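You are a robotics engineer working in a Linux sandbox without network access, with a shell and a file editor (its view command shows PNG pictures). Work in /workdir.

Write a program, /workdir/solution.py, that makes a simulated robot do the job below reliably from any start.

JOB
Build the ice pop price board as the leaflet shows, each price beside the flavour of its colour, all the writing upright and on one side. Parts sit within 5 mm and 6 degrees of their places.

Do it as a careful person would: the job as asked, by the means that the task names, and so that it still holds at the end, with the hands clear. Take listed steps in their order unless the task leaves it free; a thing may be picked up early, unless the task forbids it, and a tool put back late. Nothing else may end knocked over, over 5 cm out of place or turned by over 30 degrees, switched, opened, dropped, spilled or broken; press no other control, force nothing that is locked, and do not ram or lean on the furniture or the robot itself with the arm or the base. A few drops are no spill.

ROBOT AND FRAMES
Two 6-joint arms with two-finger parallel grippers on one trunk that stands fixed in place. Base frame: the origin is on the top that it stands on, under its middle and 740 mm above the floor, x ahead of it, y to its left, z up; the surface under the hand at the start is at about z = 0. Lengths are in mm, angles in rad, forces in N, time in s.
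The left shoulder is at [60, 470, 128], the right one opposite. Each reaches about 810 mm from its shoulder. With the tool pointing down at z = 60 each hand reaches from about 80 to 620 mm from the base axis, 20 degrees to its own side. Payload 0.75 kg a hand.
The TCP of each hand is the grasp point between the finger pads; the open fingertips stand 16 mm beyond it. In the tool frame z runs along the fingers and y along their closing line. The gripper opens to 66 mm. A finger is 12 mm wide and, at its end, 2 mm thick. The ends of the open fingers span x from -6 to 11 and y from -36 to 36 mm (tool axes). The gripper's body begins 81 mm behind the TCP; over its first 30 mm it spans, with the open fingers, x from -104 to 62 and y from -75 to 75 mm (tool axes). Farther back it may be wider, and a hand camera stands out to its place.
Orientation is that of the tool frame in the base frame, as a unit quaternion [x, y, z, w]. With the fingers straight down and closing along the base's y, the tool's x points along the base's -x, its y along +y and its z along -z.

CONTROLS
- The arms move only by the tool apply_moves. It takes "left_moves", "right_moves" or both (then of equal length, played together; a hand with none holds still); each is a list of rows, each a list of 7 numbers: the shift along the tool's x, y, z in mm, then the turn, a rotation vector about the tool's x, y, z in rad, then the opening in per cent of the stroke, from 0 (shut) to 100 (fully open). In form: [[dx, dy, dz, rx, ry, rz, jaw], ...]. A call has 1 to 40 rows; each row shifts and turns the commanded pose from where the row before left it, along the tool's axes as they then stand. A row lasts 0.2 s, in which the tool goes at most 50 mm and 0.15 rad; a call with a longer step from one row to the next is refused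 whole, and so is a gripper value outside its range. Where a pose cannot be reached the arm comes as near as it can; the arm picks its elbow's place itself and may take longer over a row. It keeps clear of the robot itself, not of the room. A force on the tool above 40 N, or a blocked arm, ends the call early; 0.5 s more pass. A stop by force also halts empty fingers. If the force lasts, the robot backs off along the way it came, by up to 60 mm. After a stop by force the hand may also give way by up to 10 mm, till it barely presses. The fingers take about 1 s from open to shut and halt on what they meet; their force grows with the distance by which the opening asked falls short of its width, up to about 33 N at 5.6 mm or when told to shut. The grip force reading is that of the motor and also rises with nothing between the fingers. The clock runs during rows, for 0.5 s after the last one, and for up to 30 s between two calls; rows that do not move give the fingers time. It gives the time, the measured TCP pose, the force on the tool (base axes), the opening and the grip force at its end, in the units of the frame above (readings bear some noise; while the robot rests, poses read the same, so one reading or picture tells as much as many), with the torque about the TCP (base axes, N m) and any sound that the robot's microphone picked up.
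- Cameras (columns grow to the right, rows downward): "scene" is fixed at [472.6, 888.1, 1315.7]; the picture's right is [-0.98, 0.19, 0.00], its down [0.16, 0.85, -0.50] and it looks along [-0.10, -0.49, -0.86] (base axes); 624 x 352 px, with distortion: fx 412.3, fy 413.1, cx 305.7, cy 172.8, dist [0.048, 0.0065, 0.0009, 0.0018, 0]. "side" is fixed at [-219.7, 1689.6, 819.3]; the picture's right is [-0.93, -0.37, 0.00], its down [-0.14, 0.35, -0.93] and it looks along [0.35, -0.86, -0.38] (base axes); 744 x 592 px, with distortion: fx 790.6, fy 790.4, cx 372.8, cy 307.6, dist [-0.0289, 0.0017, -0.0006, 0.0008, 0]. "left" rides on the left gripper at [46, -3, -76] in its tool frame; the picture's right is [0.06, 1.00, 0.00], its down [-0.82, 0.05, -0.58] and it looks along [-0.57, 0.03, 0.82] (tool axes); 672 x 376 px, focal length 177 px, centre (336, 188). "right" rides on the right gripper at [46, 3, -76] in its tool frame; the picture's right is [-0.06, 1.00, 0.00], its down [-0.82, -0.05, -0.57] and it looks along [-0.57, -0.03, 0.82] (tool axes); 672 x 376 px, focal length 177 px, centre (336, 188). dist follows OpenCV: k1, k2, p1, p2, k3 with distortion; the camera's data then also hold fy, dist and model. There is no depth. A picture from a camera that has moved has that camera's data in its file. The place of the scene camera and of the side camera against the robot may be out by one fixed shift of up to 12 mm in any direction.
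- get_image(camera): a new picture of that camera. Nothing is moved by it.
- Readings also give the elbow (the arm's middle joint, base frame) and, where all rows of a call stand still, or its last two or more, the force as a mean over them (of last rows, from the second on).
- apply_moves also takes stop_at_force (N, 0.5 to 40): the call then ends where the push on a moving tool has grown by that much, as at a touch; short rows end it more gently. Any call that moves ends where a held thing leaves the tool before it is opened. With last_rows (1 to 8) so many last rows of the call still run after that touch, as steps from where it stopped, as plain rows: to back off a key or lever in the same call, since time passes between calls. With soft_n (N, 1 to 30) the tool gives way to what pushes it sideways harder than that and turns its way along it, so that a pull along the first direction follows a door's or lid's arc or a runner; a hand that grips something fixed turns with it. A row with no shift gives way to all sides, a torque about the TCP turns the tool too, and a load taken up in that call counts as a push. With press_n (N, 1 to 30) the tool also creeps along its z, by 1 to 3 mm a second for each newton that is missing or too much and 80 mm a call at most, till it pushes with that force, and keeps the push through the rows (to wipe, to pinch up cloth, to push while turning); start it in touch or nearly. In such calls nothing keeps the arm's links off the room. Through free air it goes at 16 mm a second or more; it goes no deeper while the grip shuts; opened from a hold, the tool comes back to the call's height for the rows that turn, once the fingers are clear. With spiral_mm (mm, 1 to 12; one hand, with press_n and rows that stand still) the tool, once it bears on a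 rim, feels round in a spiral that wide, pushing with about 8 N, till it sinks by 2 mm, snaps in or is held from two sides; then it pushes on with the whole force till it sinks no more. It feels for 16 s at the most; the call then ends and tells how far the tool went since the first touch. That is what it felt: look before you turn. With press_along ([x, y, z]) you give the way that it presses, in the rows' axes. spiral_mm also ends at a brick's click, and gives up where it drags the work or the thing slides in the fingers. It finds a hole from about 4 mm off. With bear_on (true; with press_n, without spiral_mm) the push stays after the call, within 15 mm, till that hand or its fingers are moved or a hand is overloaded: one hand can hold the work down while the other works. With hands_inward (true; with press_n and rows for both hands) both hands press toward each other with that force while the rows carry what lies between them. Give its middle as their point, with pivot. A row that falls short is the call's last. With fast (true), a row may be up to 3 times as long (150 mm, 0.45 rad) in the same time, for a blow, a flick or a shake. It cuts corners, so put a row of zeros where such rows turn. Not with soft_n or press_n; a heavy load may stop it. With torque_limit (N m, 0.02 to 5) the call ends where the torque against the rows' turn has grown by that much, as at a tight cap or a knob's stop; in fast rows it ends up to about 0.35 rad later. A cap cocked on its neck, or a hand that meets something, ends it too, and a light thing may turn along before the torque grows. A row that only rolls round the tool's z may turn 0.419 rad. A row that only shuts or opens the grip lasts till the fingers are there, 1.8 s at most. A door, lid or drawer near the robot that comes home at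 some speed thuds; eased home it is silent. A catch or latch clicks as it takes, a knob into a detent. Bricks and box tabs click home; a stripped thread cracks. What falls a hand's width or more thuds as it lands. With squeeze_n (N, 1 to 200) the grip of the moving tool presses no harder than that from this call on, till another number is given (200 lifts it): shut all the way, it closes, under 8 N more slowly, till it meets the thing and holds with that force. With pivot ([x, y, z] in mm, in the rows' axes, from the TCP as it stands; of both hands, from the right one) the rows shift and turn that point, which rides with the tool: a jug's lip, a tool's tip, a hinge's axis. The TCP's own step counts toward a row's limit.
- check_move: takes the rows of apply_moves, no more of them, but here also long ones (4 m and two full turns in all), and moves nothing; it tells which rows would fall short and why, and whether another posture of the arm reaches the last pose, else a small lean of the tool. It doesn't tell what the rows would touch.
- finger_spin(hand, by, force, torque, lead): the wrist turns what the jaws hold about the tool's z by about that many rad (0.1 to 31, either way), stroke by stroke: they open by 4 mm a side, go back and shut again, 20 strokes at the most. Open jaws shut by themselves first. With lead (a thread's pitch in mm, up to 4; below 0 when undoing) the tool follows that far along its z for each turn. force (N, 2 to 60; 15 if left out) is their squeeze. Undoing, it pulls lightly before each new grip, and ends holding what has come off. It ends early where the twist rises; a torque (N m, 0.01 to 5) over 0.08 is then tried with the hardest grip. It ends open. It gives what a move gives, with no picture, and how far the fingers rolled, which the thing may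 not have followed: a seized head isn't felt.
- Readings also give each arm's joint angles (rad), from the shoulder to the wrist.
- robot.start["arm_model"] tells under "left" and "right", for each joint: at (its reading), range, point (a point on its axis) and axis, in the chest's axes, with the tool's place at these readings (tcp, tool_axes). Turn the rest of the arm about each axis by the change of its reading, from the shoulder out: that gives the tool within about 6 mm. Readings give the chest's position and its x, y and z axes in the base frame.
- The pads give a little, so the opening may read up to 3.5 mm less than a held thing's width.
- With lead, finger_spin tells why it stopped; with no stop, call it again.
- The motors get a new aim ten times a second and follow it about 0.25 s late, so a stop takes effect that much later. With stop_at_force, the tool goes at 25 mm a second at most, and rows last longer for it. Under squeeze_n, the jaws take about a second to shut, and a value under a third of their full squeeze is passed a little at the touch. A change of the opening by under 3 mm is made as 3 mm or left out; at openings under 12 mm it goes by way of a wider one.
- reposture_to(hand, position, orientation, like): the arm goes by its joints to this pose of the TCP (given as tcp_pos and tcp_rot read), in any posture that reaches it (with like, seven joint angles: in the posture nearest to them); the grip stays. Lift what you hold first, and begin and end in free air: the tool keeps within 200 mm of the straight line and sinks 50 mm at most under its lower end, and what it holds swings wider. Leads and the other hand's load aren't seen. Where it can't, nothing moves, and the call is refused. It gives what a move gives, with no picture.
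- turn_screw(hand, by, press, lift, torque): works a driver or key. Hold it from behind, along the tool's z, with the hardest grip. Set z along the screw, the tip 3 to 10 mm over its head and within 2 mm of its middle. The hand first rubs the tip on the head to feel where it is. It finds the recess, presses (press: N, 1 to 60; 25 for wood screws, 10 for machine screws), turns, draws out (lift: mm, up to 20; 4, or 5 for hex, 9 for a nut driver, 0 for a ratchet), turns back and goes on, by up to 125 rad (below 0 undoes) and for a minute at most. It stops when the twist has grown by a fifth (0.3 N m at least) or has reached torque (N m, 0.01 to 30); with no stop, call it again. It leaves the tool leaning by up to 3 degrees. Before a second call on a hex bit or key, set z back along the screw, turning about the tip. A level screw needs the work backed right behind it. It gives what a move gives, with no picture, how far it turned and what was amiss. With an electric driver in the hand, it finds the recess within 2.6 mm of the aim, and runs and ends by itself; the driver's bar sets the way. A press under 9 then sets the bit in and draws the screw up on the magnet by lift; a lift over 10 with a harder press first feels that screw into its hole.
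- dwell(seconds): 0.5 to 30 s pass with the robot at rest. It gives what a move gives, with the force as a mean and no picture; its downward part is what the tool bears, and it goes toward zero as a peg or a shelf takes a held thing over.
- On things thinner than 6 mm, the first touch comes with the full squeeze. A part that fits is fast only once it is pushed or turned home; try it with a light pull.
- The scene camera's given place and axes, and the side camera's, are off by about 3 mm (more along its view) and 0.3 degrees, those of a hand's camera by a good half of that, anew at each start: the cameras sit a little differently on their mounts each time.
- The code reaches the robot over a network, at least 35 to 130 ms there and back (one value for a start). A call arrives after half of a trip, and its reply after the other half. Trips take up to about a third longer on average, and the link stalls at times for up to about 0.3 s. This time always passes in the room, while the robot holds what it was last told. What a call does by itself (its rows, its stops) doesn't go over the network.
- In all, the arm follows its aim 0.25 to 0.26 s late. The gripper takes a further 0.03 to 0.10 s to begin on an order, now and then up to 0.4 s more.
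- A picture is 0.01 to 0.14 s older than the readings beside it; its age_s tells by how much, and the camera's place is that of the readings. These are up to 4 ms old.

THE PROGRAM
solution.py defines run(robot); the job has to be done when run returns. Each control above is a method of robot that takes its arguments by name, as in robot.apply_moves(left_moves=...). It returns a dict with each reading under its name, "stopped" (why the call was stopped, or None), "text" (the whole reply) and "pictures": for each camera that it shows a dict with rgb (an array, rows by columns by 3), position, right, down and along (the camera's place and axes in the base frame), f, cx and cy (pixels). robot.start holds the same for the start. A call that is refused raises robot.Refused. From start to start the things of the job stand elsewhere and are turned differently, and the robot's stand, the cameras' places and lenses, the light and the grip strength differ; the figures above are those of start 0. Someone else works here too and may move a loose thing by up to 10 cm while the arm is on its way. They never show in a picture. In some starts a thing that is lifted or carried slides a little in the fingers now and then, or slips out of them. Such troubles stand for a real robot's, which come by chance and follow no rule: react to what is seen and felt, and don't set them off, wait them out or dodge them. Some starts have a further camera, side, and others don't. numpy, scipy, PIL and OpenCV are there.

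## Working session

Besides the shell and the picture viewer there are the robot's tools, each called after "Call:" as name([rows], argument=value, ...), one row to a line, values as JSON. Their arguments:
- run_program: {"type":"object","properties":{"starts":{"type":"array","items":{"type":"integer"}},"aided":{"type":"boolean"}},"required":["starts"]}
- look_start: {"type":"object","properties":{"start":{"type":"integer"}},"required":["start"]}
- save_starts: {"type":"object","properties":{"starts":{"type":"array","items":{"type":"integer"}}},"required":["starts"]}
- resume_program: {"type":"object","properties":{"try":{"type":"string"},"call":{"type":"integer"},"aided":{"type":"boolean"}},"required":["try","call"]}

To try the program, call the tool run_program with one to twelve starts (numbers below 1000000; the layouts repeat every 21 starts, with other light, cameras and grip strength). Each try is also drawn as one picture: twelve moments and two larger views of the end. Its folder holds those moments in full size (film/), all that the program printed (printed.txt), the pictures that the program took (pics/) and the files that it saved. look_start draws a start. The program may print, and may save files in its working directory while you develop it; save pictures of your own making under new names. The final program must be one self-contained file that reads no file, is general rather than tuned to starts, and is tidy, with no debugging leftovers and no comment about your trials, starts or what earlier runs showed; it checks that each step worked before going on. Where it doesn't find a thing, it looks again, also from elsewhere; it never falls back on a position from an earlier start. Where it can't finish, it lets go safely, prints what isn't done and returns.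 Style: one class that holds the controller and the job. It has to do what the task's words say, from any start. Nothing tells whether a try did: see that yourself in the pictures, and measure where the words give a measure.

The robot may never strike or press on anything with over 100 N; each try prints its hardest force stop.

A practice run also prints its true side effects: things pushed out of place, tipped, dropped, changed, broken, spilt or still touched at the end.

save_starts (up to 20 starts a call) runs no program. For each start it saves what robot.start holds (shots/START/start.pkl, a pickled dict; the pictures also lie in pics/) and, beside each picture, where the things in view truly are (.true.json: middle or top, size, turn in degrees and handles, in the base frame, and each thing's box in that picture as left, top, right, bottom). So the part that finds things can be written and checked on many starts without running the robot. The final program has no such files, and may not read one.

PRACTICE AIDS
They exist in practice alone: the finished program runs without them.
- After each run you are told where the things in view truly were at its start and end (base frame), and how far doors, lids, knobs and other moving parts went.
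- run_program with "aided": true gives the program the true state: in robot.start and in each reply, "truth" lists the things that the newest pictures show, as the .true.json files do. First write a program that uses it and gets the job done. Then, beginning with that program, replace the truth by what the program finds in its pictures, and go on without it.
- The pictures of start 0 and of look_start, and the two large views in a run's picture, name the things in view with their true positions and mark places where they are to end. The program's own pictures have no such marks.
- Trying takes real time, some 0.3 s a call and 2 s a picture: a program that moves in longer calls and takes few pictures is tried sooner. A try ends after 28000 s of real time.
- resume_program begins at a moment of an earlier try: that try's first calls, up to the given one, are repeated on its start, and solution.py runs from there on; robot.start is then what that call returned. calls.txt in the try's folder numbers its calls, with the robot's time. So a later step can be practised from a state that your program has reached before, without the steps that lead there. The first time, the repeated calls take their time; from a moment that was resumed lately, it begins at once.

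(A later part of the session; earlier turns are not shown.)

View /workdir/v/a.png

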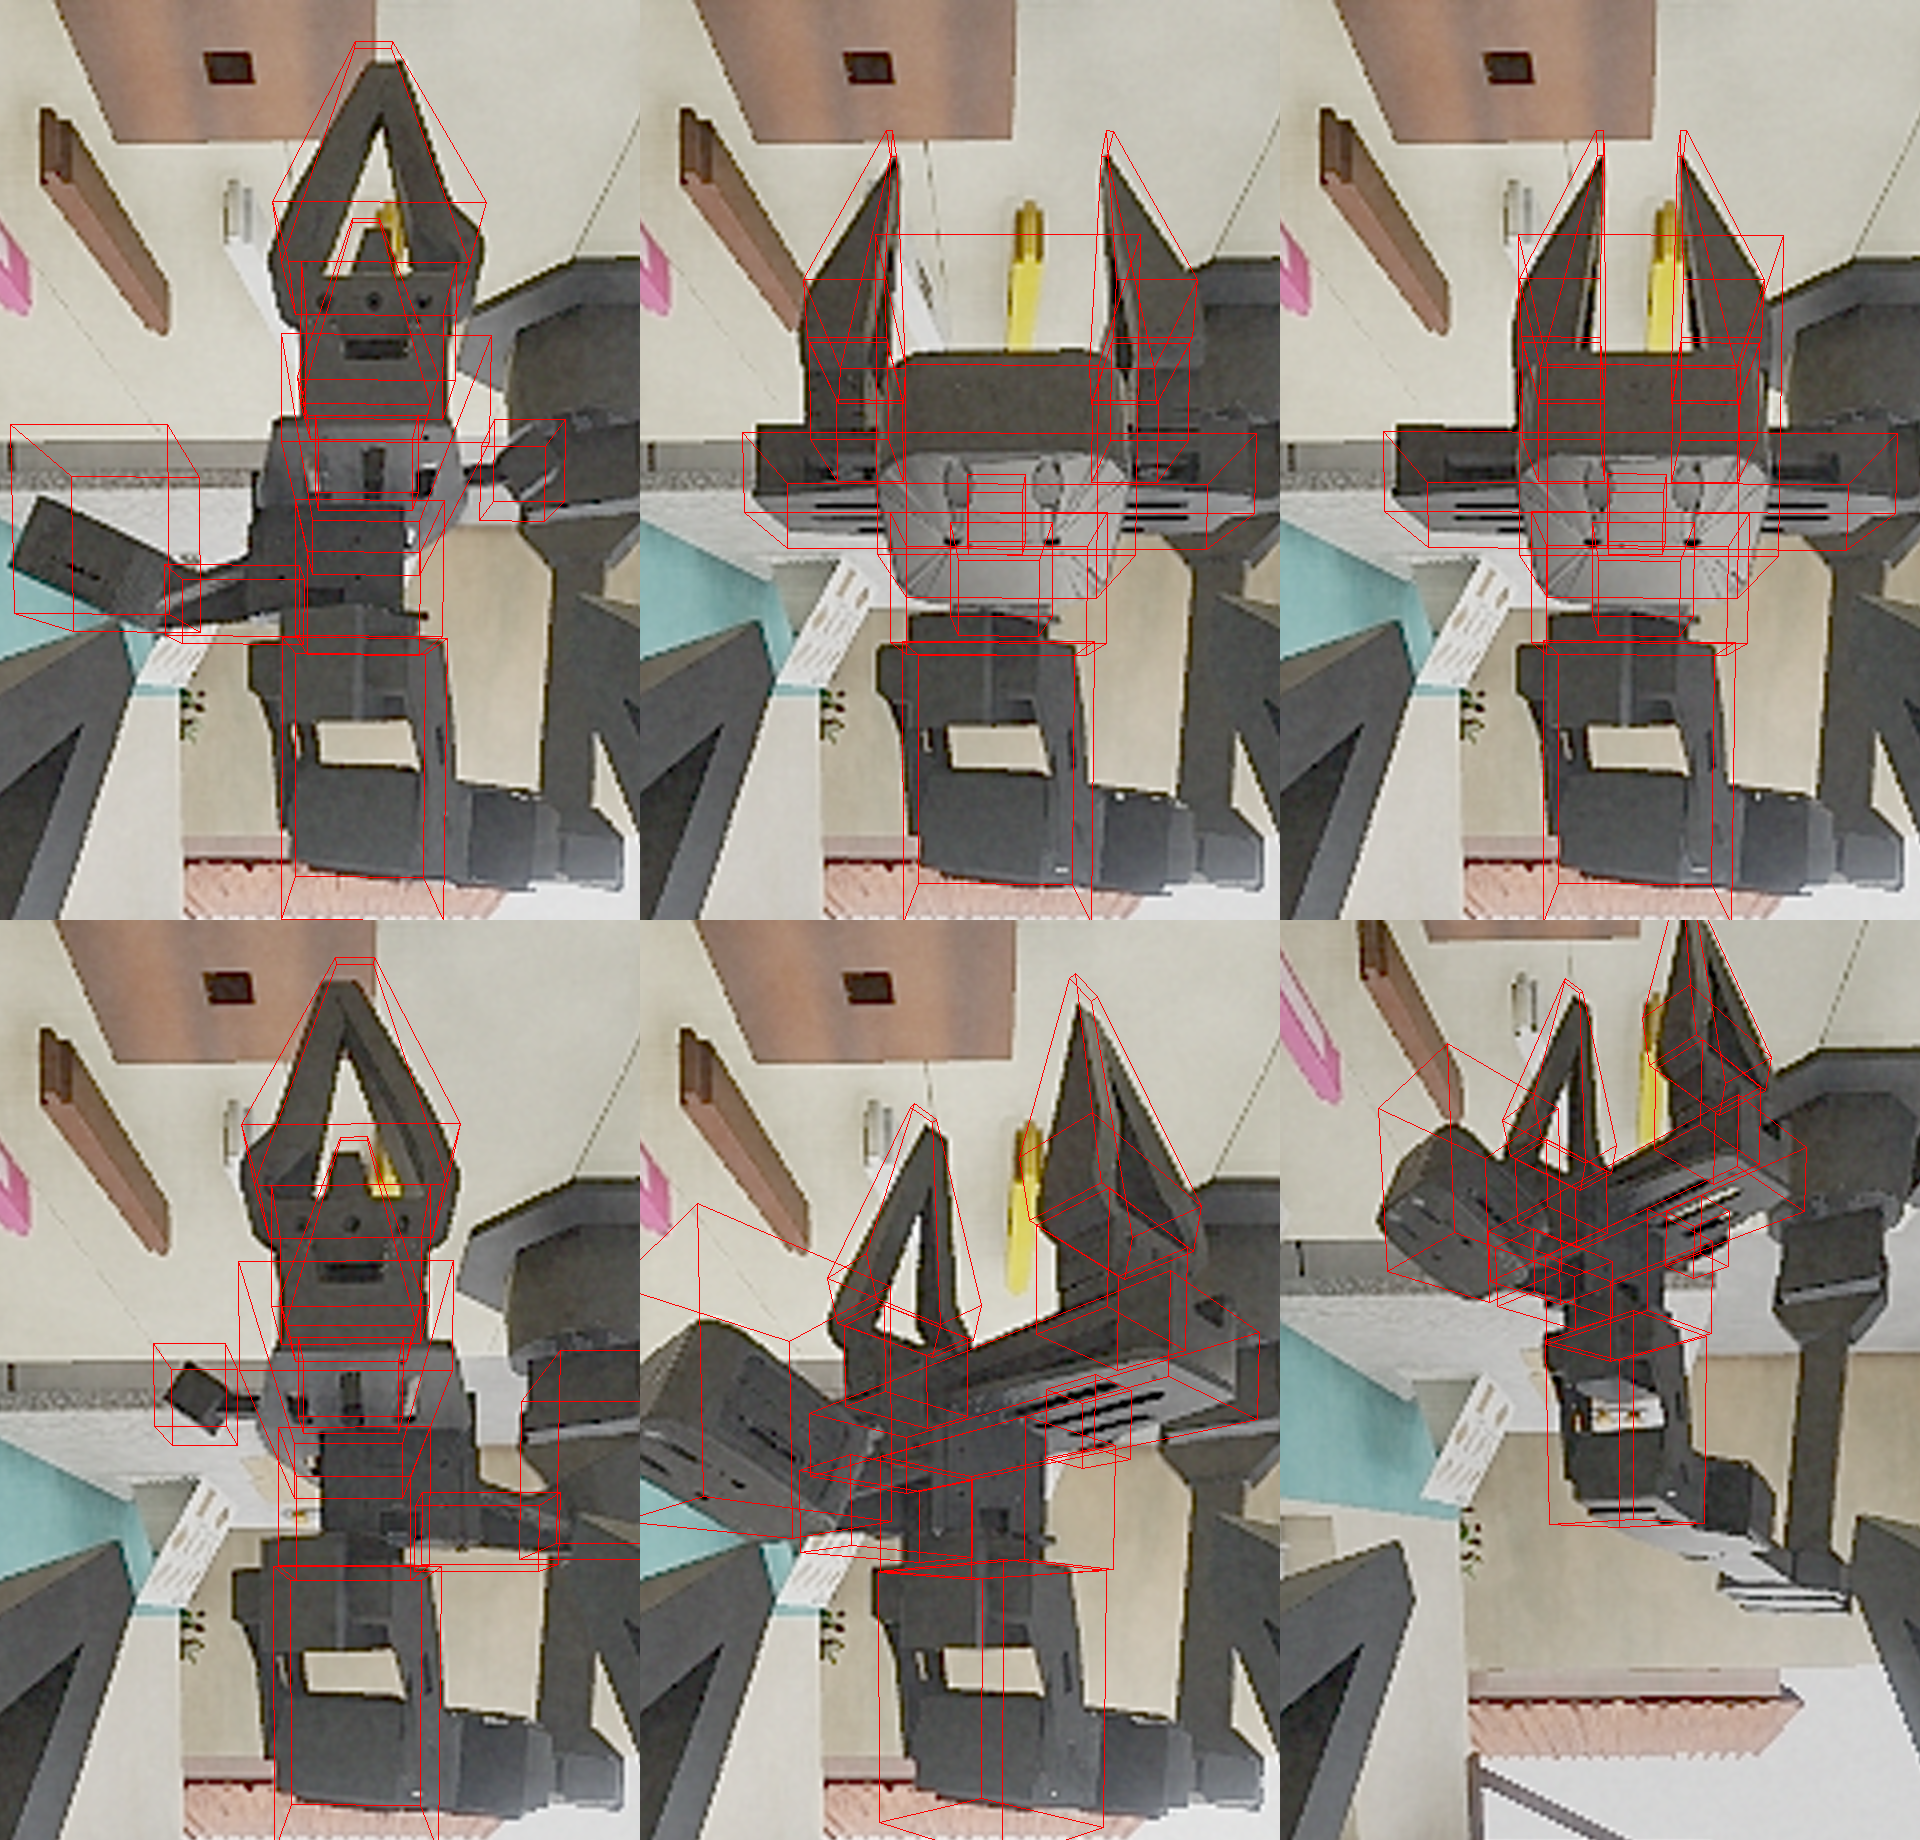

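View /workdir/v/b.png

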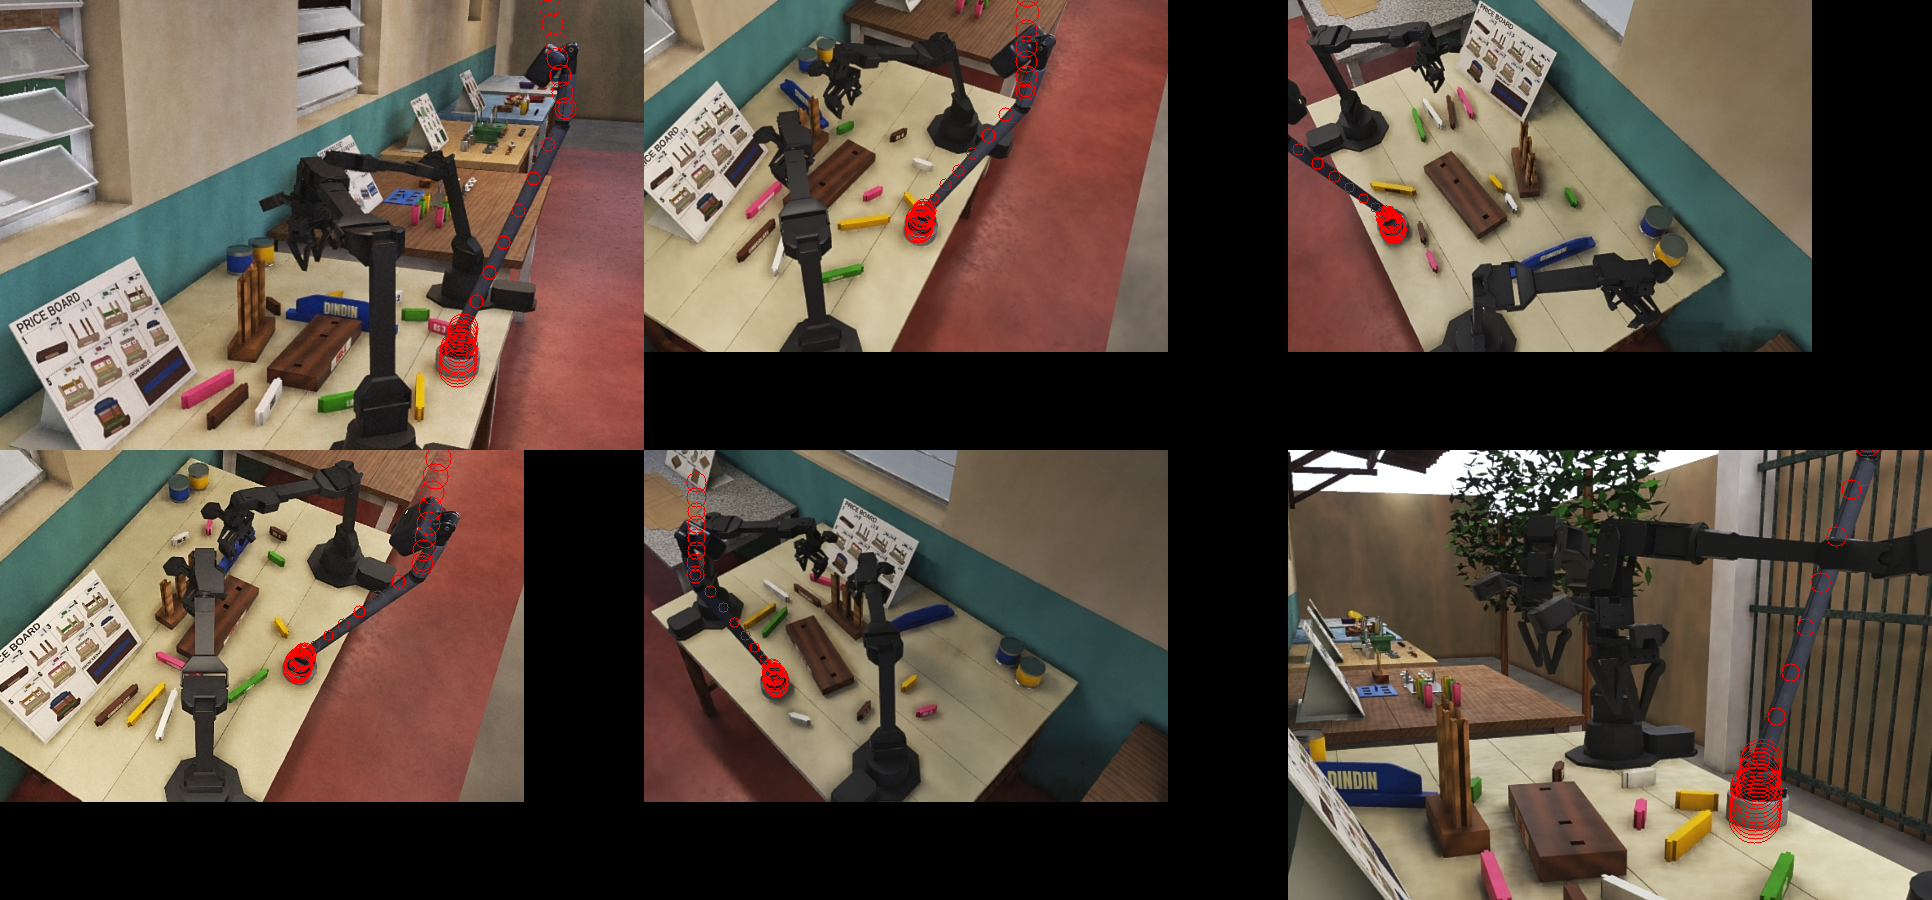

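```bash
cd /workdir && ls && cat lib0.py && cat vis0.py && cat tools.py
```

```text
a1.py
a2.py
a3.py
a4.py
a5.py
e1.py
e2.py
e3.py
fits.pkl
fits2.pkl
lib0.py
pics
plan.py
runs
shots
solution.py
start0
tools.py
v
vis0.py
import numpy as np, pickle, time
from scipy.spatial.transform import Rotation as Rot
def T(R=np.eye(3),p=(0,0,0)):
    M=np.eye(4);M[:3,:3]=R;M[:3,3]=p;return M
def rv(v): return Rot.from_rotvec(v).as_matrix()
def Rz(a): return rv([0,0,a])
def Ry(a): return rv([0,a,0])
def Rx(a): return rv([a,0,0])
def inv(M): return T(M[:3,:3].T,-M[:3,:3].T@M[:3,3])
DOWN=np.diag([-1.,1,-1])
def pose(r,h): return T(Rot.from_quat(r[h+'_tcp_rot']).as_matrix(),r[h+'_tcp_pos'])
CAM={'left':T(np.array([[0.06,1,0],[-.82,.05,-.58],[-.57,.03,.82]]).T,[46,-3,-76]),'right':T(np.array([[-0.06,1,0],[-.82,-.05,-.57],[-.57,-.03,.82]]).T,[46,3,-76])}
for c in CAM.values():
    u,_,v=np.linalg.svd(c[:3,:3]);c[:3,:3]=u@v
class R0:
    def __init__(s,robot):
        s.r=robot;s.last=robot.start;s.cmd={h:pose(robot.start,h) for h in('left','right')};s.jaw={'left':100,'right':100};s.log=[]
    def rec(s,kind,r,t0):
        d={k:v for k,v in r.items() if k!='pictures'};d['cmd']={h:c.copy() for h,c in s.cmd.items()};d['kind']=kind
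        d['pictures']={c:dict(p) for c,p in r['pictures'].items()} if kind.startswith('img') else {}
        s.log.append(d);s.last=r
        print(kind,'t=%.2f wall %.2f'%(r.get('time',-1),time.time()-t0),'stopped',r.get('stopped'),'pics',list(r['pictures']))
    def rows(s,h,goal,jaw=None,step=30,turn=0.12):
        a=s.cmd[h];d=inv(a)@goal;w=Rot.from_matrix(d[:3,:3]).as_rotvec()
        n=max(1,int(np.ceil(max(np.linalg.norm(d[:3,3])/step,np.linalg.norm(w)/turn))))
        rows=[];prev=np.eye(4)
        if jaw is not None:s.jaw[h]=jaw
        for i in range(1,n+1):
            cur=T(rv(w*i/n),d[:3,3]*i/n);e=inv(prev)@cur;prev=cur
            rows.append([*map(float,e[:3,3]),*map(float,Rot.from_matrix(e[:3,:3]).as_rotvec()),s.jaw[h]])
        s.cmd[h]=goal.copy()
        return rows
    def go(s,h,goal,jaw=None,step=30,turn=0.12,hold=0,**kw):
        rows=s.rows(h,goal,jaw,step,turn)+[[0]*6+[s.jaw[h]]]*hold
        for i in range(0,len(rows),40):
            t0=time.time();r=s.r.apply_moves(**{h+'_moves':rows[i:i+40]},**kw);s.rec('move '+h,r,t0)
        e=pose(r,h);print('   err',np.round(e[:3,3]-goal[:3,3],1),np.round(np.degrees(Rot.from_matrix(e[:3,:3]@goal[:3,:3].T).as_rotvec()),2),'F',r[h+'_contact_force'],'gap',r[h+'_finger_gap'])
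        return r
    def img(s,c,tag=''):
        t0=time.time();r=s.r.get_image(camera=c);s.rec('img '+c+' '+tag,r,t0);return r
    def save(s): pickle.dump(s.log,open('log.pkl','wb'))
def cam_look(h,eye,at,down):
    z=np.array(at,float)-eye;z/=np.linalg.norm(z);x=np.cross(down,z);x/=np.linalg.norm(x);y=np.cross(z,x)
    return T(np.array([x,y,z]).T,eye)@inv(CAM[h])
SH={'left':np.array([60,470,128.]),'right':np.array([60,-470,128.])}
SG={'left':np.array([-1,1,1,-1,1,-1.]),'right':np.ones(6)}
L1=np.hypot(300,60);AL=np.arctan2(60,300);L2=300.;L3=199.7
def joints(r,h): return np.delete(np.array(r[h+'_joint angles']),2)*SG[h]
def fk(h,q):
    R=Rz(q[0])@Ry(q[1]);e=SH[h]+R@[60,0,300];R=R@Ry(q[2]);w=e+R@[0,0,L2];R=R@Rz(q[3])@Ry(q[4])@Rz(q[5])
    return T(R,w+R@[0,0,L3])
def ik(h,M):
    w=M[:3,3]-L3*M[:3,2]-SH[h];a=np.arctan2(w[1],w[0]);r=np.hypot(w[0],w[1]);d=np.linalg.norm(w)
    c=(d*d-L1*L1-L2*L2)/(2*L1*L2)
    if abs(c)>1:return None
    e=np.arccos(c);s=np.arctan2(r,w[2])-np.arctan2(L2*np.sin(e),L1+L2*np.cos(e))
    q2=s-AL;q3=e+AL;R=(Rz(a)@Ry(q2+q3)).T@M[:3,:3]
    return np.array([a,q2,q3,np.arctan2(R[1,2],R[0,2]),np.arccos(np.clip(R[2,2],-1,1)),np.arctan2(R[2,1],-R[2,0])])
def ok(h,M):
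    q=ik(h,M)
    return q is not None and q[1]<1.15 and q[2]>0.5 and abs(q[3])<1.5 and .3<q[4]<2.12 and abs(q[5])<2.9
from lib0 import *
import cv2
from scipy.spatial import ConvexHull
def solid(pts):
    pts=np.array(pts,float);eq=ConvexHull(pts).equations
    planes=eq[np.unique(eq.round(5)+0.,axis=0,return_index=True)[1]]
    on=np.abs(pts@planes[:,:3].T+planes[:,3])<1e-4
    edges=[(pts[i],pts[j]) for i in range(len(pts)) for j in range(i) if (on[i]&on[j]).sum()>1]
    return planes,np.array(edges)
def box(x,y,z): return solid([(a,b,c) for a in x for b in y for c in z])
def pm(a): return (-a,a)
D0=dict(h1=-133.,h2=45.,h3=133.,hx=7.,hy=10.,sl=75.,tl=30.,tw=3.5,ph=164.,gw=4.5,gd=8.,bh=22.,pw=6.,pl=130.,p2=56.,p3=70.,tx=6.5,ty=9.5,fl=5.,fw=7.)
def models(D):
    d=type('D',(),D);m={}
    rim=[]
    for x in(d.h1,d.h2,d.h3):
        c=[(x+a*d.hx,b*d.hy,40) for a,b in((1,1),(1,-1),(-1,-1),(-1,1))];rim+=[(c[i],c[i-1]) for i in range(4)]
    m['foot']=([box(pm(170),pm(60),(0,40))],np.array(rim))
    m['block']=([box(pm(100),pm(35),(0,37))],None)
    for n,l,t in(('slat',d.sl,82),('tile',d.tl,37)): m[n]=([box(pm(l),pm(9),(0,32)),box(pm(t),pm(d.tw),(0,32))],None)
    fl=[solid([(x,s*y,z) for x in pm(13) for y,z in((12,0),(12,d.ph),(d.fw,d.ph),(d.gw,d.ph-d.fl),(d.gw,0))]) for s in(1,-1)]
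    m['post']=(fl+[box(pm(13-d.gd),pm(8),(0,d.ph)),box(pm(d.tx),pm(d.ty),(-30,0))],None)
    m['head']=([box(pm(150),pm(15),(0,d.bh)),solid([(s*x,y,z) for s in(1,-1) for y in pm(d.pw) for x,z in((d.pl,1),(d.pl,d.p2),(d.p3,78))])],None)
    return m
def kind(n): return 'foot' if 'foot' in n else 'block' if 'block' in n else 'post' if 'post' in n else 'head' if 'head' in n else 'slat' if 'slat' in n else 'tile' if 'tile' in n else None
def truth_objs(tr):
    out=[]
    for t in tr:
        k=kind(t['name'])
        if k: out.append(dict(name=t['name'],kind=k,T=T(Rz(np.radians(t['yaw'])),[*t['centre'][:2],t['foot_top_z'][0]+(30 if k=='post' else 0)])))
    return out
def campose(p):
    R=np.array([p['right'],p['down'],p['along']]).T;u,_,v=np.linalg.svd(R);return T(u@v,p['position'])
def xf(M,X): return X@M[:3,:3].T+M[:3,3]
K=(177.4,336.,188.)
def proj(Xc): return Xc[...,:2]/Xc[...,2:]*K[0]+np.array(K[1:])-0.5
def rays(uv): return np.concatenate([(uv+0.5-np.array(K[1:]))/K[0],np.ones(uv.shape[:-1]+(1,))],-1)
def cast(C,objs,M,uv):
    r=rays(uv);best=np.full(len(r),1e9);who=np.full(len(r),-1);nor=np.zeros((len(r),3))
    for i,o in enumerate(objs):
        A=inv(o['T'])@C;d=r@A[:3,:3].T
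        for pl,_ in M[o['kind']][0]:
            den=d@pl[:,:3].T;num=-(pl[:,:3]@A[:3,3]+pl[:,3]);t=num/np.where(np.abs(den)<1e-9,1e-9,den)
            te=np.where(den<0,t,-1e9);k=te.argmax(1);te=te.max(1);tx=np.where(den>=0,t,1e9).min(1)
            hit=(te<tx)&(te>1)&(te<best);best[hit]=te[hit];who[hit]=i;nor[hit]=pl[k[hit],:3]
    return best,who,nor
def alledges(m): return np.concatenate([e for _,e in m[0]]+([m[1]] if m[1] is not None else []))
def samples(C,objs,M,mask,step=4):
    O=[];EI=[];S=[];X=[];U=[];MK=[]
    for i,o in enumerate(objs):
        E=alledges(M[o['kind']]);nm=0 if M[o['kind']][1] is None else len(M[o['kind']][1]);Ec=xf(inv(C)@o['T'],E)
        for e,(a,b) in enumerate(Ec):
            if max(a[2],b[2])<15:continue
            n=int(np.clip(np.linalg.norm(b-a)*K[0]/max(40,min(a[2],b[2]))/step,1,80));s=(np.arange(n)+.5)/n
            O+=[i]*n;EI+=[e]*n;S+=list(s);X+=list(a+s[:,None]*(b-a));U+=[(b-a)/np.linalg.norm(b-a)]*n;MK+=[e>=len(E)-nm]*n
    O,EI,S,X,U,MK=map(np.array,(O,EI,S,X,U,MK));k=X[:,2]>15;O,EI,S,X,U,MK=[a[k] for a in(O,EI,S,X,U,MK)]
    uv=proj(X);k=(uv[:,0]>4)&(uv[:,0]<667)&(uv[:,1]>4)&(uv[:,1]<371);O,EI,S,X,U,MK,uv=[a[k] for a in(O,EI,S,X,U,MK,uv)]
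    t=proj(X+U*.1)-uv;t/=np.linalg.norm(t,axis=1,keepdims=True)+1e-12;n=t[:,::-1]*[1,-1]
    c=[cast(C,objs,M,uv+n*d) for d in(-2,-.05,.05,2)]
    near=np.minimum(c[1][0],c[2][0]);same=lambda a,b:(a[1]==b[1])&((a[2]*b[2]).sum(1)+(a[1]<0)>.98)&(np.abs(a[0]-b[0])<.2*np.minimum(a[0],b[0]))
    k=(np.abs(near-X[:,2])<.7)&(~same(c[1],c[2])|MK)&same(c[0],c[1])&same(c[2],c[3])&(mask[uv[:,1].astype(int),uv[:,0].astype(int)]==0)
    return dict(o=O[k],e=EI[k],s=S[k],X=X[k],uv=uv[k],n=n[k],a=c[1][1][k],b=c[2][1][k],mk=MK[k])
def profiles(img,uv,n,R):
    d=np.arange(-R,R+.01,.5);t=n[:,::-1]*[1,-1];acc=0
    for s in(-1,0,1):
        P=(uv[:,None]+d[None,:,None]*n[:,None]+s*t[:,None]).astype(np.float32);acc=acc+cv2.remap(img,P[...,0],P[...,1],cv2.INTER_CUBIC,borderMode=cv2.BORDER_REPLICATE)
    return d,acc/3
def darkmask(rgb):
    f=rgb.astype(int);m=((f.max(2)<125)&(f.max(2)-f.min(2)<10+.15*f.max(2))).astype(np.uint8);m[:135]=0
    return cv2.dilate(cv2.morphologyEx(m,cv2.MORPH_OPEN,np.ones((3,3))),np.ones((11,11)))
def twist(x): return T(rv(x[3:]),x[:3])
def jac(X,n):
    g=np.concatenate([n*K[0]/X[:,2:],-(n*X[:,:2]).sum(1,keepdims=True)*K[0]/X[:,2:]**2],1)
    return np.concatenate([g,np.cross(X,g)],1)
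def peaks(img,s,R):
    d,P=profiles(img,s['uv'],s['n'],R+1);g=np.linalg.norm(P[:,2:]-P[:,:-2],axis=2);d=d[1:-1]
    return d,g
def refine(d,g,at,w=1.5):
    ism=np.zeros_like(g,bool);ism[:,1:-1]=(g[:,1:-1]>=g[:,:-2])&(g[:,1:-1]>g[:,2:])
    sc=ism*np.minimum(g,60)*np.exp(-.5*((d-at[:,None])/w)**2);k=np.clip(sc.argmax(1),1,len(d)-2);i=np.arange(len(g))
    a,b,c=g[i,k-1],g[i,k],g[i,k+1];off=.25*(a-c)/np.minimum(a-2*b+c,-1e-6)
    return d[k]+np.clip(off,-.5,.5),np.where(sc.max(1)>1e-3,b,0)
def fitcam(C,objs,M,rgb,search=True,rng=np.random.default_rng(0)):
    img=rgb.astype(np.float32);mask=darkmask(rgb);C=C.copy()
    for it,R in enumerate(([28,10] if search else [])+[5,3,3]):
        s=samples(C,objs,M,mask);J=jac(s['X'],s['n']);d,g=peaks(img,s,R);x=np.zeros(6)
        if R>=10:
            sc=np.minimum(g,40)/40;sd=np.r_[[6]*3,[.05]*3]*R/28
            for w in np.array([3,2,1.5,1,.7])*max(1,R/20):
                H=x+rng.normal(size=(1500,6))*sd;H[0]=x;S=cv2.GaussianBlur(sc,(0,1),w*2,sigmaY=0) if 0 else cv2.sepFilter2D(sc,-1,cv2.getGaussianKernel(int(12*w)|1,2*w),np.ones(1))
                idx=np.clip(np.rint((H@J.T+R)*2+1).astype(int),0,len(d)-1);v=S[np.arange(len(J)),idx].sum(1);top=H[np.argsort(-v)[:12]];x=top[0];sd=sd*.55
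        for w in(2,1.5,1,1):
            m,st=refine(d,g,J@x,w);wt=np.clip((st-4)/12,0,1)/(1+((m-J@x)/(.5*w))**2)**2
            A=J.T@(J*wt[:,None])+np.diag(1/np.r_[[10]*3,[.05]*3]**2);x=np.linalg.solve(A,J.T@(wt*m))
        C=C@inv(twist(x))
    s['res']=m-J@x;s['wt']=wt;s['st']=st;s['meas']=s['uv']+m[:,None]*s['n']
    return C,s
def overlay(rgb,s,k=2):
    im=cv2.resize(rgb,None,fx=k,fy=k,interpolation=cv2.INTER_CUBIC)
    for u,w in zip(s['uv'],s.get('wt',np.ones(len(s['uv'])))): cv2.circle(im,tuple(np.rint(((u+.5)*k-.5)*16).astype(int)),12,(0,255,255) if w>.3 else (255,0,0),-1,cv2.LINE_AA,4)
    return im
import pickle, json, numpy as np, cv2, glob, os
def load(s):
    return pickle.load(open(f'/workdir/shots/{s}/start.pkl','rb'))
def truth(s):
    out={}
    things=[]
    for f in sorted(glob.glob(f'/workdir/shots/{s}/pics/*.true.json')):
        for t in json.load(open(f))['things']:
            key=(t['name'],tuple(t['centre']))
            if key not in out: out[key]=t
    return list(out.values())
def save(name,rgb,scale=1):
    if scale!=1: rgb=cv2.resize(rgb,None,fx=scale,fy=scale,interpolation=cv2.INTER_CUBIC)
    os.makedirs('/workdir/v',exist_ok=True)
    cv2.imwrite('/workdir/v/'+name+'.png',np.ascontiguousarray(rgb[...,::-1]))
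def project(p,X):
    X=np.atleast_2d(np.asarray(X,float))-np.asarray(p['position'])
    z=X@np.asarray(p['along']);x=X@np.asarray(p['right'])/z;y=X@np.asarray(p['down'])/z
    if 'dist' in p:
        k1,k2,p1,p2,k3=p['dist'];r2=x*x+y*y;g=1+k1*r2+k2*r2**2+k3*r2**3
        x,y=x*g+2*p1*x*y+p2*(r2+2*x*x),y*g+p1*(r2+2*y*y)+2*p2*x*y
    return np.stack([p['cx']+p['f']*x,p['cy']+p.get('fy',p['f'])*y],-1)
def grid(ims,n):
    ims=list(ims)
    while len(ims)%n: ims.append(np.zeros_like(ims[0]))
    return np.vstack([np.hstack(ims[j:j+n]) for j in range(0,len(ims),n)])
def label(im,t):
    im=im.copy();cv2.putText(im,str(t),(5,im.shape[0]-8),0,0.6,(255,255,0),2);return im
```

```bash
cd /workdir && cat e3.py && cat plan.py && ls shots/1 shots/1/pics && cat shots/1/pics/*scene*.true.json | head -c 5000
```

```text
CAL={'left':dict(off=[-4.2,0.5,-5.5,11.8,10.9,33.6],tool=[-1.1,-0.1,-0.2,-.0028,-.0005,.0336],base=[0,0,0.1,-.0001,.0116,0]),'right':dict(off=[-14.4,-4.3,-10.4,75.7,-9.1,-6.6],tool=[4.4,-0.3,-2.5,.0011,.0024,-.0064],base=[0,0,1.2,.0085,.0128,0])}
def tw(x): return T(rv(x[3:]),x[:3])
def toread(h,M):
    c=CAL[h];B=T(np.eye(3),[300,0,0])@tw(c['base'])@T(np.eye(3),[-300,0,0])
    return fk(h,ik(h,inv(B)@M@inv(tw(c['tool'])))-np.array(c['off'])/1000)
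def run(robot):
    s=R0(robot)
    P=lambda x,y,z,yaw=0,tilt=0:T(Rz(np.radians(yaw))@DOWN@Ry(np.radians(tilt)),[x,y,z])
    def gj(h,M):
        M=toread(h,M);q0=ik(h,s.cmd[h]);q1=ik(h,M);n=int(np.ceil(np.abs(q1-q0).max()/0.08));rows=[]
        for i in range(1,n+1): rows+=s.rows(h,fk(h,q0+(q1-q0)*i/n),step=49,turn=0.149)
        for i in range(0,len(rows),40):
            t0=time.time();r=robot.apply_moves(**{h+'_moves':rows[i:i+40]});s.rec('move '+h,r,t0)
        s.go(h,M)
    def gl(h,M,**kw): return s.go(h,toread(h,M),**kw)
    def look(h,eye,at,tag):
        eye=np.array(eye,float);M=cam_look(h,eye,at,[0,0,1])@CAM[h]@T(Rx(-0.42))@inv(CAM[h])
        q=ik(h,M)
        print('look',tag,None if q is None else q.round(2))
        if q is None or not -1<q[4]<2.15 or abs(q[5])>2.9:return
        gj(h,M);s.img(h,tag)
    for h,y in(('left',1),('right',-1)):
        M=P(280,y*300,290);t0=time.time();r=robot.reposture_to(hand=h,position=M[:3,3].tolist(),orientation=Rot.from_matrix(M[:3,:3]).as_quat().tolist());s.cmd[h]=M;s.rec('rep',r,t0);print(r['text']);s.go(h,M)
    look('right',[250,-280,330],[0,0,100],'mast')
    look('right',[120,-280,330],[-50,0,150],'mast')
    look('right',[330,-275,140],[454,-275,0],'head')
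    gj('right',P(280,-300,290))
    for yaw,jaw in((0,100),(0,36),(-90,100),(-90,36),(-180,100),(-45,100)):
        gj('left',P(250,100,150,yaw));s.go('left',s.cmd['left'],jaw=jaw,hold=3)
        look('right',[250,-130,300],[250,100,220],'grip')
    look('right',[250,-250,380],[250,100,300],'grip')
    gj('right',P(280,-300,290));gj('left',P(300,200,290,-45))
    G=lambda z,back=0:P(526.4,103,z,-25,-30)@T(np.eye(3),[0,0,-back])
    gj('left',G(200,70));s.go('left',s.cmd['left'],jaw=66,hold=3);s.img('left','pre')
    gl('left',G(180),step=15);s.img('left','at');gl('left',G(180),jaw=0,hold=3);s.img('left','shut')
    gl('left',G(235),step=8);s.img('left','lift')
    gl('left',P(330,100,260,-25,-30),step=20);s.img('left','held')
    look('right',[300,-20,190],[330,100,90],'tenon')
    gl('left',P(330,100,340,-25,-30),step=20);s.img('left','held')
    look('right',[290,0,220],[330,100,175],'tenon')
    gl('left',P(330,100,340,-90,-30),step=20);s.img('left','held');s.img('right','tenon')
    gl('left',P(330,100,340,-60,-60),step=20);s.img('left','held');s.img('right','tenon')
    gl('left',P(330,100,340,-60,-30),step=20)
    gj('right',P(280,-250,290))
    gl('left',P(300,173,235,0,-30),step=20);s.img('left','held')
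    gl('left',P(300,173,218,0,-30),step=20);s.img('left','held')
    r=gl('left',P(300,173,195,0,-30),step=5,stop_at_force=8);print(r['text']);s.img('left','held')
    for i in range(2):s.go('left',s.cmd['left'])
    r=robot.apply_moves(left_moves=[[0]*7]*3,press_n=8,spiral_mm=5,press_along=(s.cmd['left'][:3,:3].T@[0,0,-1]).tolist());s.rec('spiral',r,time.time());print(r['text'])
    for i in range(2):s.go('left',s.cmd['left'])
    s.go('left',s.cmd['left'],jaw=66,hold=3)
    s.go('left',s.cmd['left']@T(np.eye(3),[0,0,-80]));s.img('left','after');gj('left',P(280,300,290))
    gj('right',P(454,-275,160,93));s.img('right','head');s.go('right',s.cmd['right'],jaw=60,hold=3)
    gl('right',P(454,-275,62,93),step=15);gl('right',P(454,-275,62,93),jaw=0,hold=3);s.img('right','head')
    gl('right',P(454,-275,250,93),step=15);s.img('right','head')
    gl('right',P(300,-150,300,90),step=15)
    gl('right',T(Rz(0)@Rx(0)@Ry(0),[0,0,0])@P(300,-100,330,90,-40),step=15);s.img('right','head')
    s.go('left',s.cmd['left'],jaw=100,hold=3)
    look('left',[300,230,330],[300,-50,300],'under')
    gl('right',T(np.eye(3),[0,0,0])@T(Rx(np.radians(70)),[300,-50,330])@P(0,0,0,0,0),step=15,turn=.06)
    s.img('left','under')
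    look('left',[280,150,370],[300,0,310],'under')
    s.img('scene');s.img('side')
    s.save()
from tools import *
col={'coconut':(255,255,255),'white':(255,255,255),'strawberry':(255,80,160),'pink':(255,80,160),'mango':(255,210,0),'yellow':(255,210,0),'chocolate':(110,60,30),'brown':(110,60,30),'lime':(60,190,40),'green':(60,190,40),'headboard':(30,60,220),'price':(150,90,50),'grooved':(230,150,70),'post':(120,80,40),'blue':(0,0,255)}
def draw(things,sc=0.36,label=''):
    im=np.full((int(950*sc),int(1300*sc),3),150,np.uint8)
    P=lambda x,y:(int((650-y)*sc),int((830-x)*sc))
    for t in sorted(things,key=lambda t:t['centre'][2]):
        c=np.array(t['centre'][:2]);a=np.radians(t['yaw']);u=np.array([np.cos(a),np.sin(a)]);v=np.array([-u[1],u[0]])
        L,W=t['size'][0]/2,t['size'][1]/2
        pts=np.array([P(*(c+u*L*i+v*W*j)) for i,j in((1,1),(1,-1),(-1,-1),(-1,1))])
        cv2.fillPoly(im,[pts],col.get(t['name'].split()[0],(0,0,0)))
        cv2.line(im,P(*c),P(*(c-v*(W+25))),(0,0,0),1)
    for y in(470,-470): cv2.circle(im,P(60,y),int(100*sc),(0,0,0),-1)
    cv2.circle(im,P(0,0),int(45*sc),(60,60,60),-1)
    cv2.putText(im,label,(5,20),0,0.7,(0,0,0),2)
    im[-1]=0;im[:,-1]=0
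    return im
if __name__=='__main__':
    ims=[draw(truth(i),label=str(i)) for i in range(20)]
    save('plan',np.vstack([np.hstack(ims[j:j+4]) for j in range(0,20,4)]))
    names=set()
    for i in range(20):
        for t in truth(i): names.add((t['name'],tuple(t['size']),t['tilt'],t['centre'][2]))
    for n in sorted(names): print(n)
    for i in range(20):
        print(i,[(t['name'][:5],t['centre'][:2],t['yaw']) for t in truth(i) if t['name'] in('price board foot','post block','headboard')])
shots/1:
pics
start.pkl

shots/1/pics:
000_left.json
000_left.png
000_left.true.json
000_right.json
000_right.png
000_right.true.json
000_scene.json
000_scene.png
000_scene.true.json
000_side.json
000_side.png
000_side.true.json
{"time_s": 0.0, "things": [{"name": "price board foot", "centre": [300.0, 42.0, 20.0], "size": [340.0, 120.0, 40.0], "yaw": -90.0, "tilt": 0, "foot_top_z": [0.0, 40.0], "box": [259, 173, 328, 215]}, {"name": "grooved post", "centre": [526.0, 102.0, 110.0], "size": [26.0, 24.0, 206.0], "yaw": -115.0, "tilt": 0, "foot_top_z": [7.0, 213.0], "box": [305, 137, 311, 166]}, {"name": "grooved post", "centre": [496.0, 39.0, 110.0], "size": [26.0, 24.0, 206.0], "yaw": -115.0, "tilt": 0, "foot_top_z": [7.0, 213.0], "box": [311, 154, 319, 174]}, {"name": "grooved post", "centre": [466.0, -24.0, 110.0], "size": [26.0, 24.0, 206.0], "yaw": -115.0, "tilt": 0, "foot_top_z": [7.0, 213.0], "box": [319, 152, 326, 180]}, {"name": "coconut slat", "centre": [306.0, 372.0, 16.0], "size": [164.0, 18.0, 32.0], "yaw": -81.0, "tilt": 0, "foot_top_z": [0.0, 32.0], "box": [230, 165, 257, 178]}, {"name": "white price tile", "centre": [306.0, -348.0, 16.0], "size": [74.0, 18.0, 32.0], "yaw": 99.0, "tilt": 0, "foot_top_z": [0.0, 32.0], "box": [364, 220, 369, 228]}, {"name": "strawberry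 slat", "centre": [477.0, 292.0, 16.0], "size": [164.0, 18.0, 32.0], "yaw": -92.0, "tilt": 0, "foot_top_z": [0.0, 32.0], "box": [263, 153, 287, 168]}, {"name": "pink price tile", "centre": [95.0, -204.0, 16.0], "size": [74.0, 18.0, 32.0], "yaw": 101.0, "tilt": 0, "foot_top_z": [0.0, 32.0], "box": [303, 232, 319, 243]}, {"name": "mango slat", "centre": [230.0, 392.0, 16.0], "size": [164.0, 18.0, 32.0], "yaw": 89.0, "tilt": 0, "foot_top_z": [0.0, 32.0], "box": [219, 169, 240, 184]}, {"name": "yellow price tile", "centre": [572.0, -329.0, 16.0], "size": [74.0, 18.0, 32.0], "yaw": 109.0, "tilt": 0, "foot_top_z": [0.0, 32.0], "box": [377, 187, 391, 196]}, {"name": "chocolate slat", "centre": [397.0, 322.0, 16.0], "size": [164.0, 18.0, 32.0], "yaw": 95.0, "tilt": 0, "foot_top_z": [0.0, 32.0], "box": [249, 159, 275, 173]}, {"name": "brown price tile", "centre": [172.0, -150.0, 16.0], "size": [74.0, 18.0, 32.0], "yaw": 85.0, "tilt": 0, "foot_top_z": [0.0, 32.0], "box": [304, 217, 317, 229]}, {"name": "lime slat", "centre": [63.0, 135.0, 16.0], "size": [164.0, 18.0, 32.0], "yaw": 77.0, "tilt": 0, "foot_top_z": [0.0, 32.0], "box": [237, 201, 256, 222]}, {"name": "green price tile", "centre": [363.0, -234.0, 16.0], "size": [74.0, 18.0, 32.0], "yaw": -153.0, "tilt": 0, "foot_top_z": [0.0, 32.0], "box": [344, 200, 349, 215]}, {"name": "headboard", "centre": [454.0, -275.0, 39.0], "size": [300.0, 30.0, 78.0], "yaw": -87.0, "tilt": 0, "foot_top_z": [0.0, 78.0], "box": [335, 186, 393, 215]}, {"name": "post block", "centre": [496.0, 39.0, 19.0], "size": [200.0, 70.0, 37.0], "yaw": -115.0, "tilt": 0, "foot_top_z": [0.0, 37.0], "box": [300, 161, 331, 189]}]}
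```

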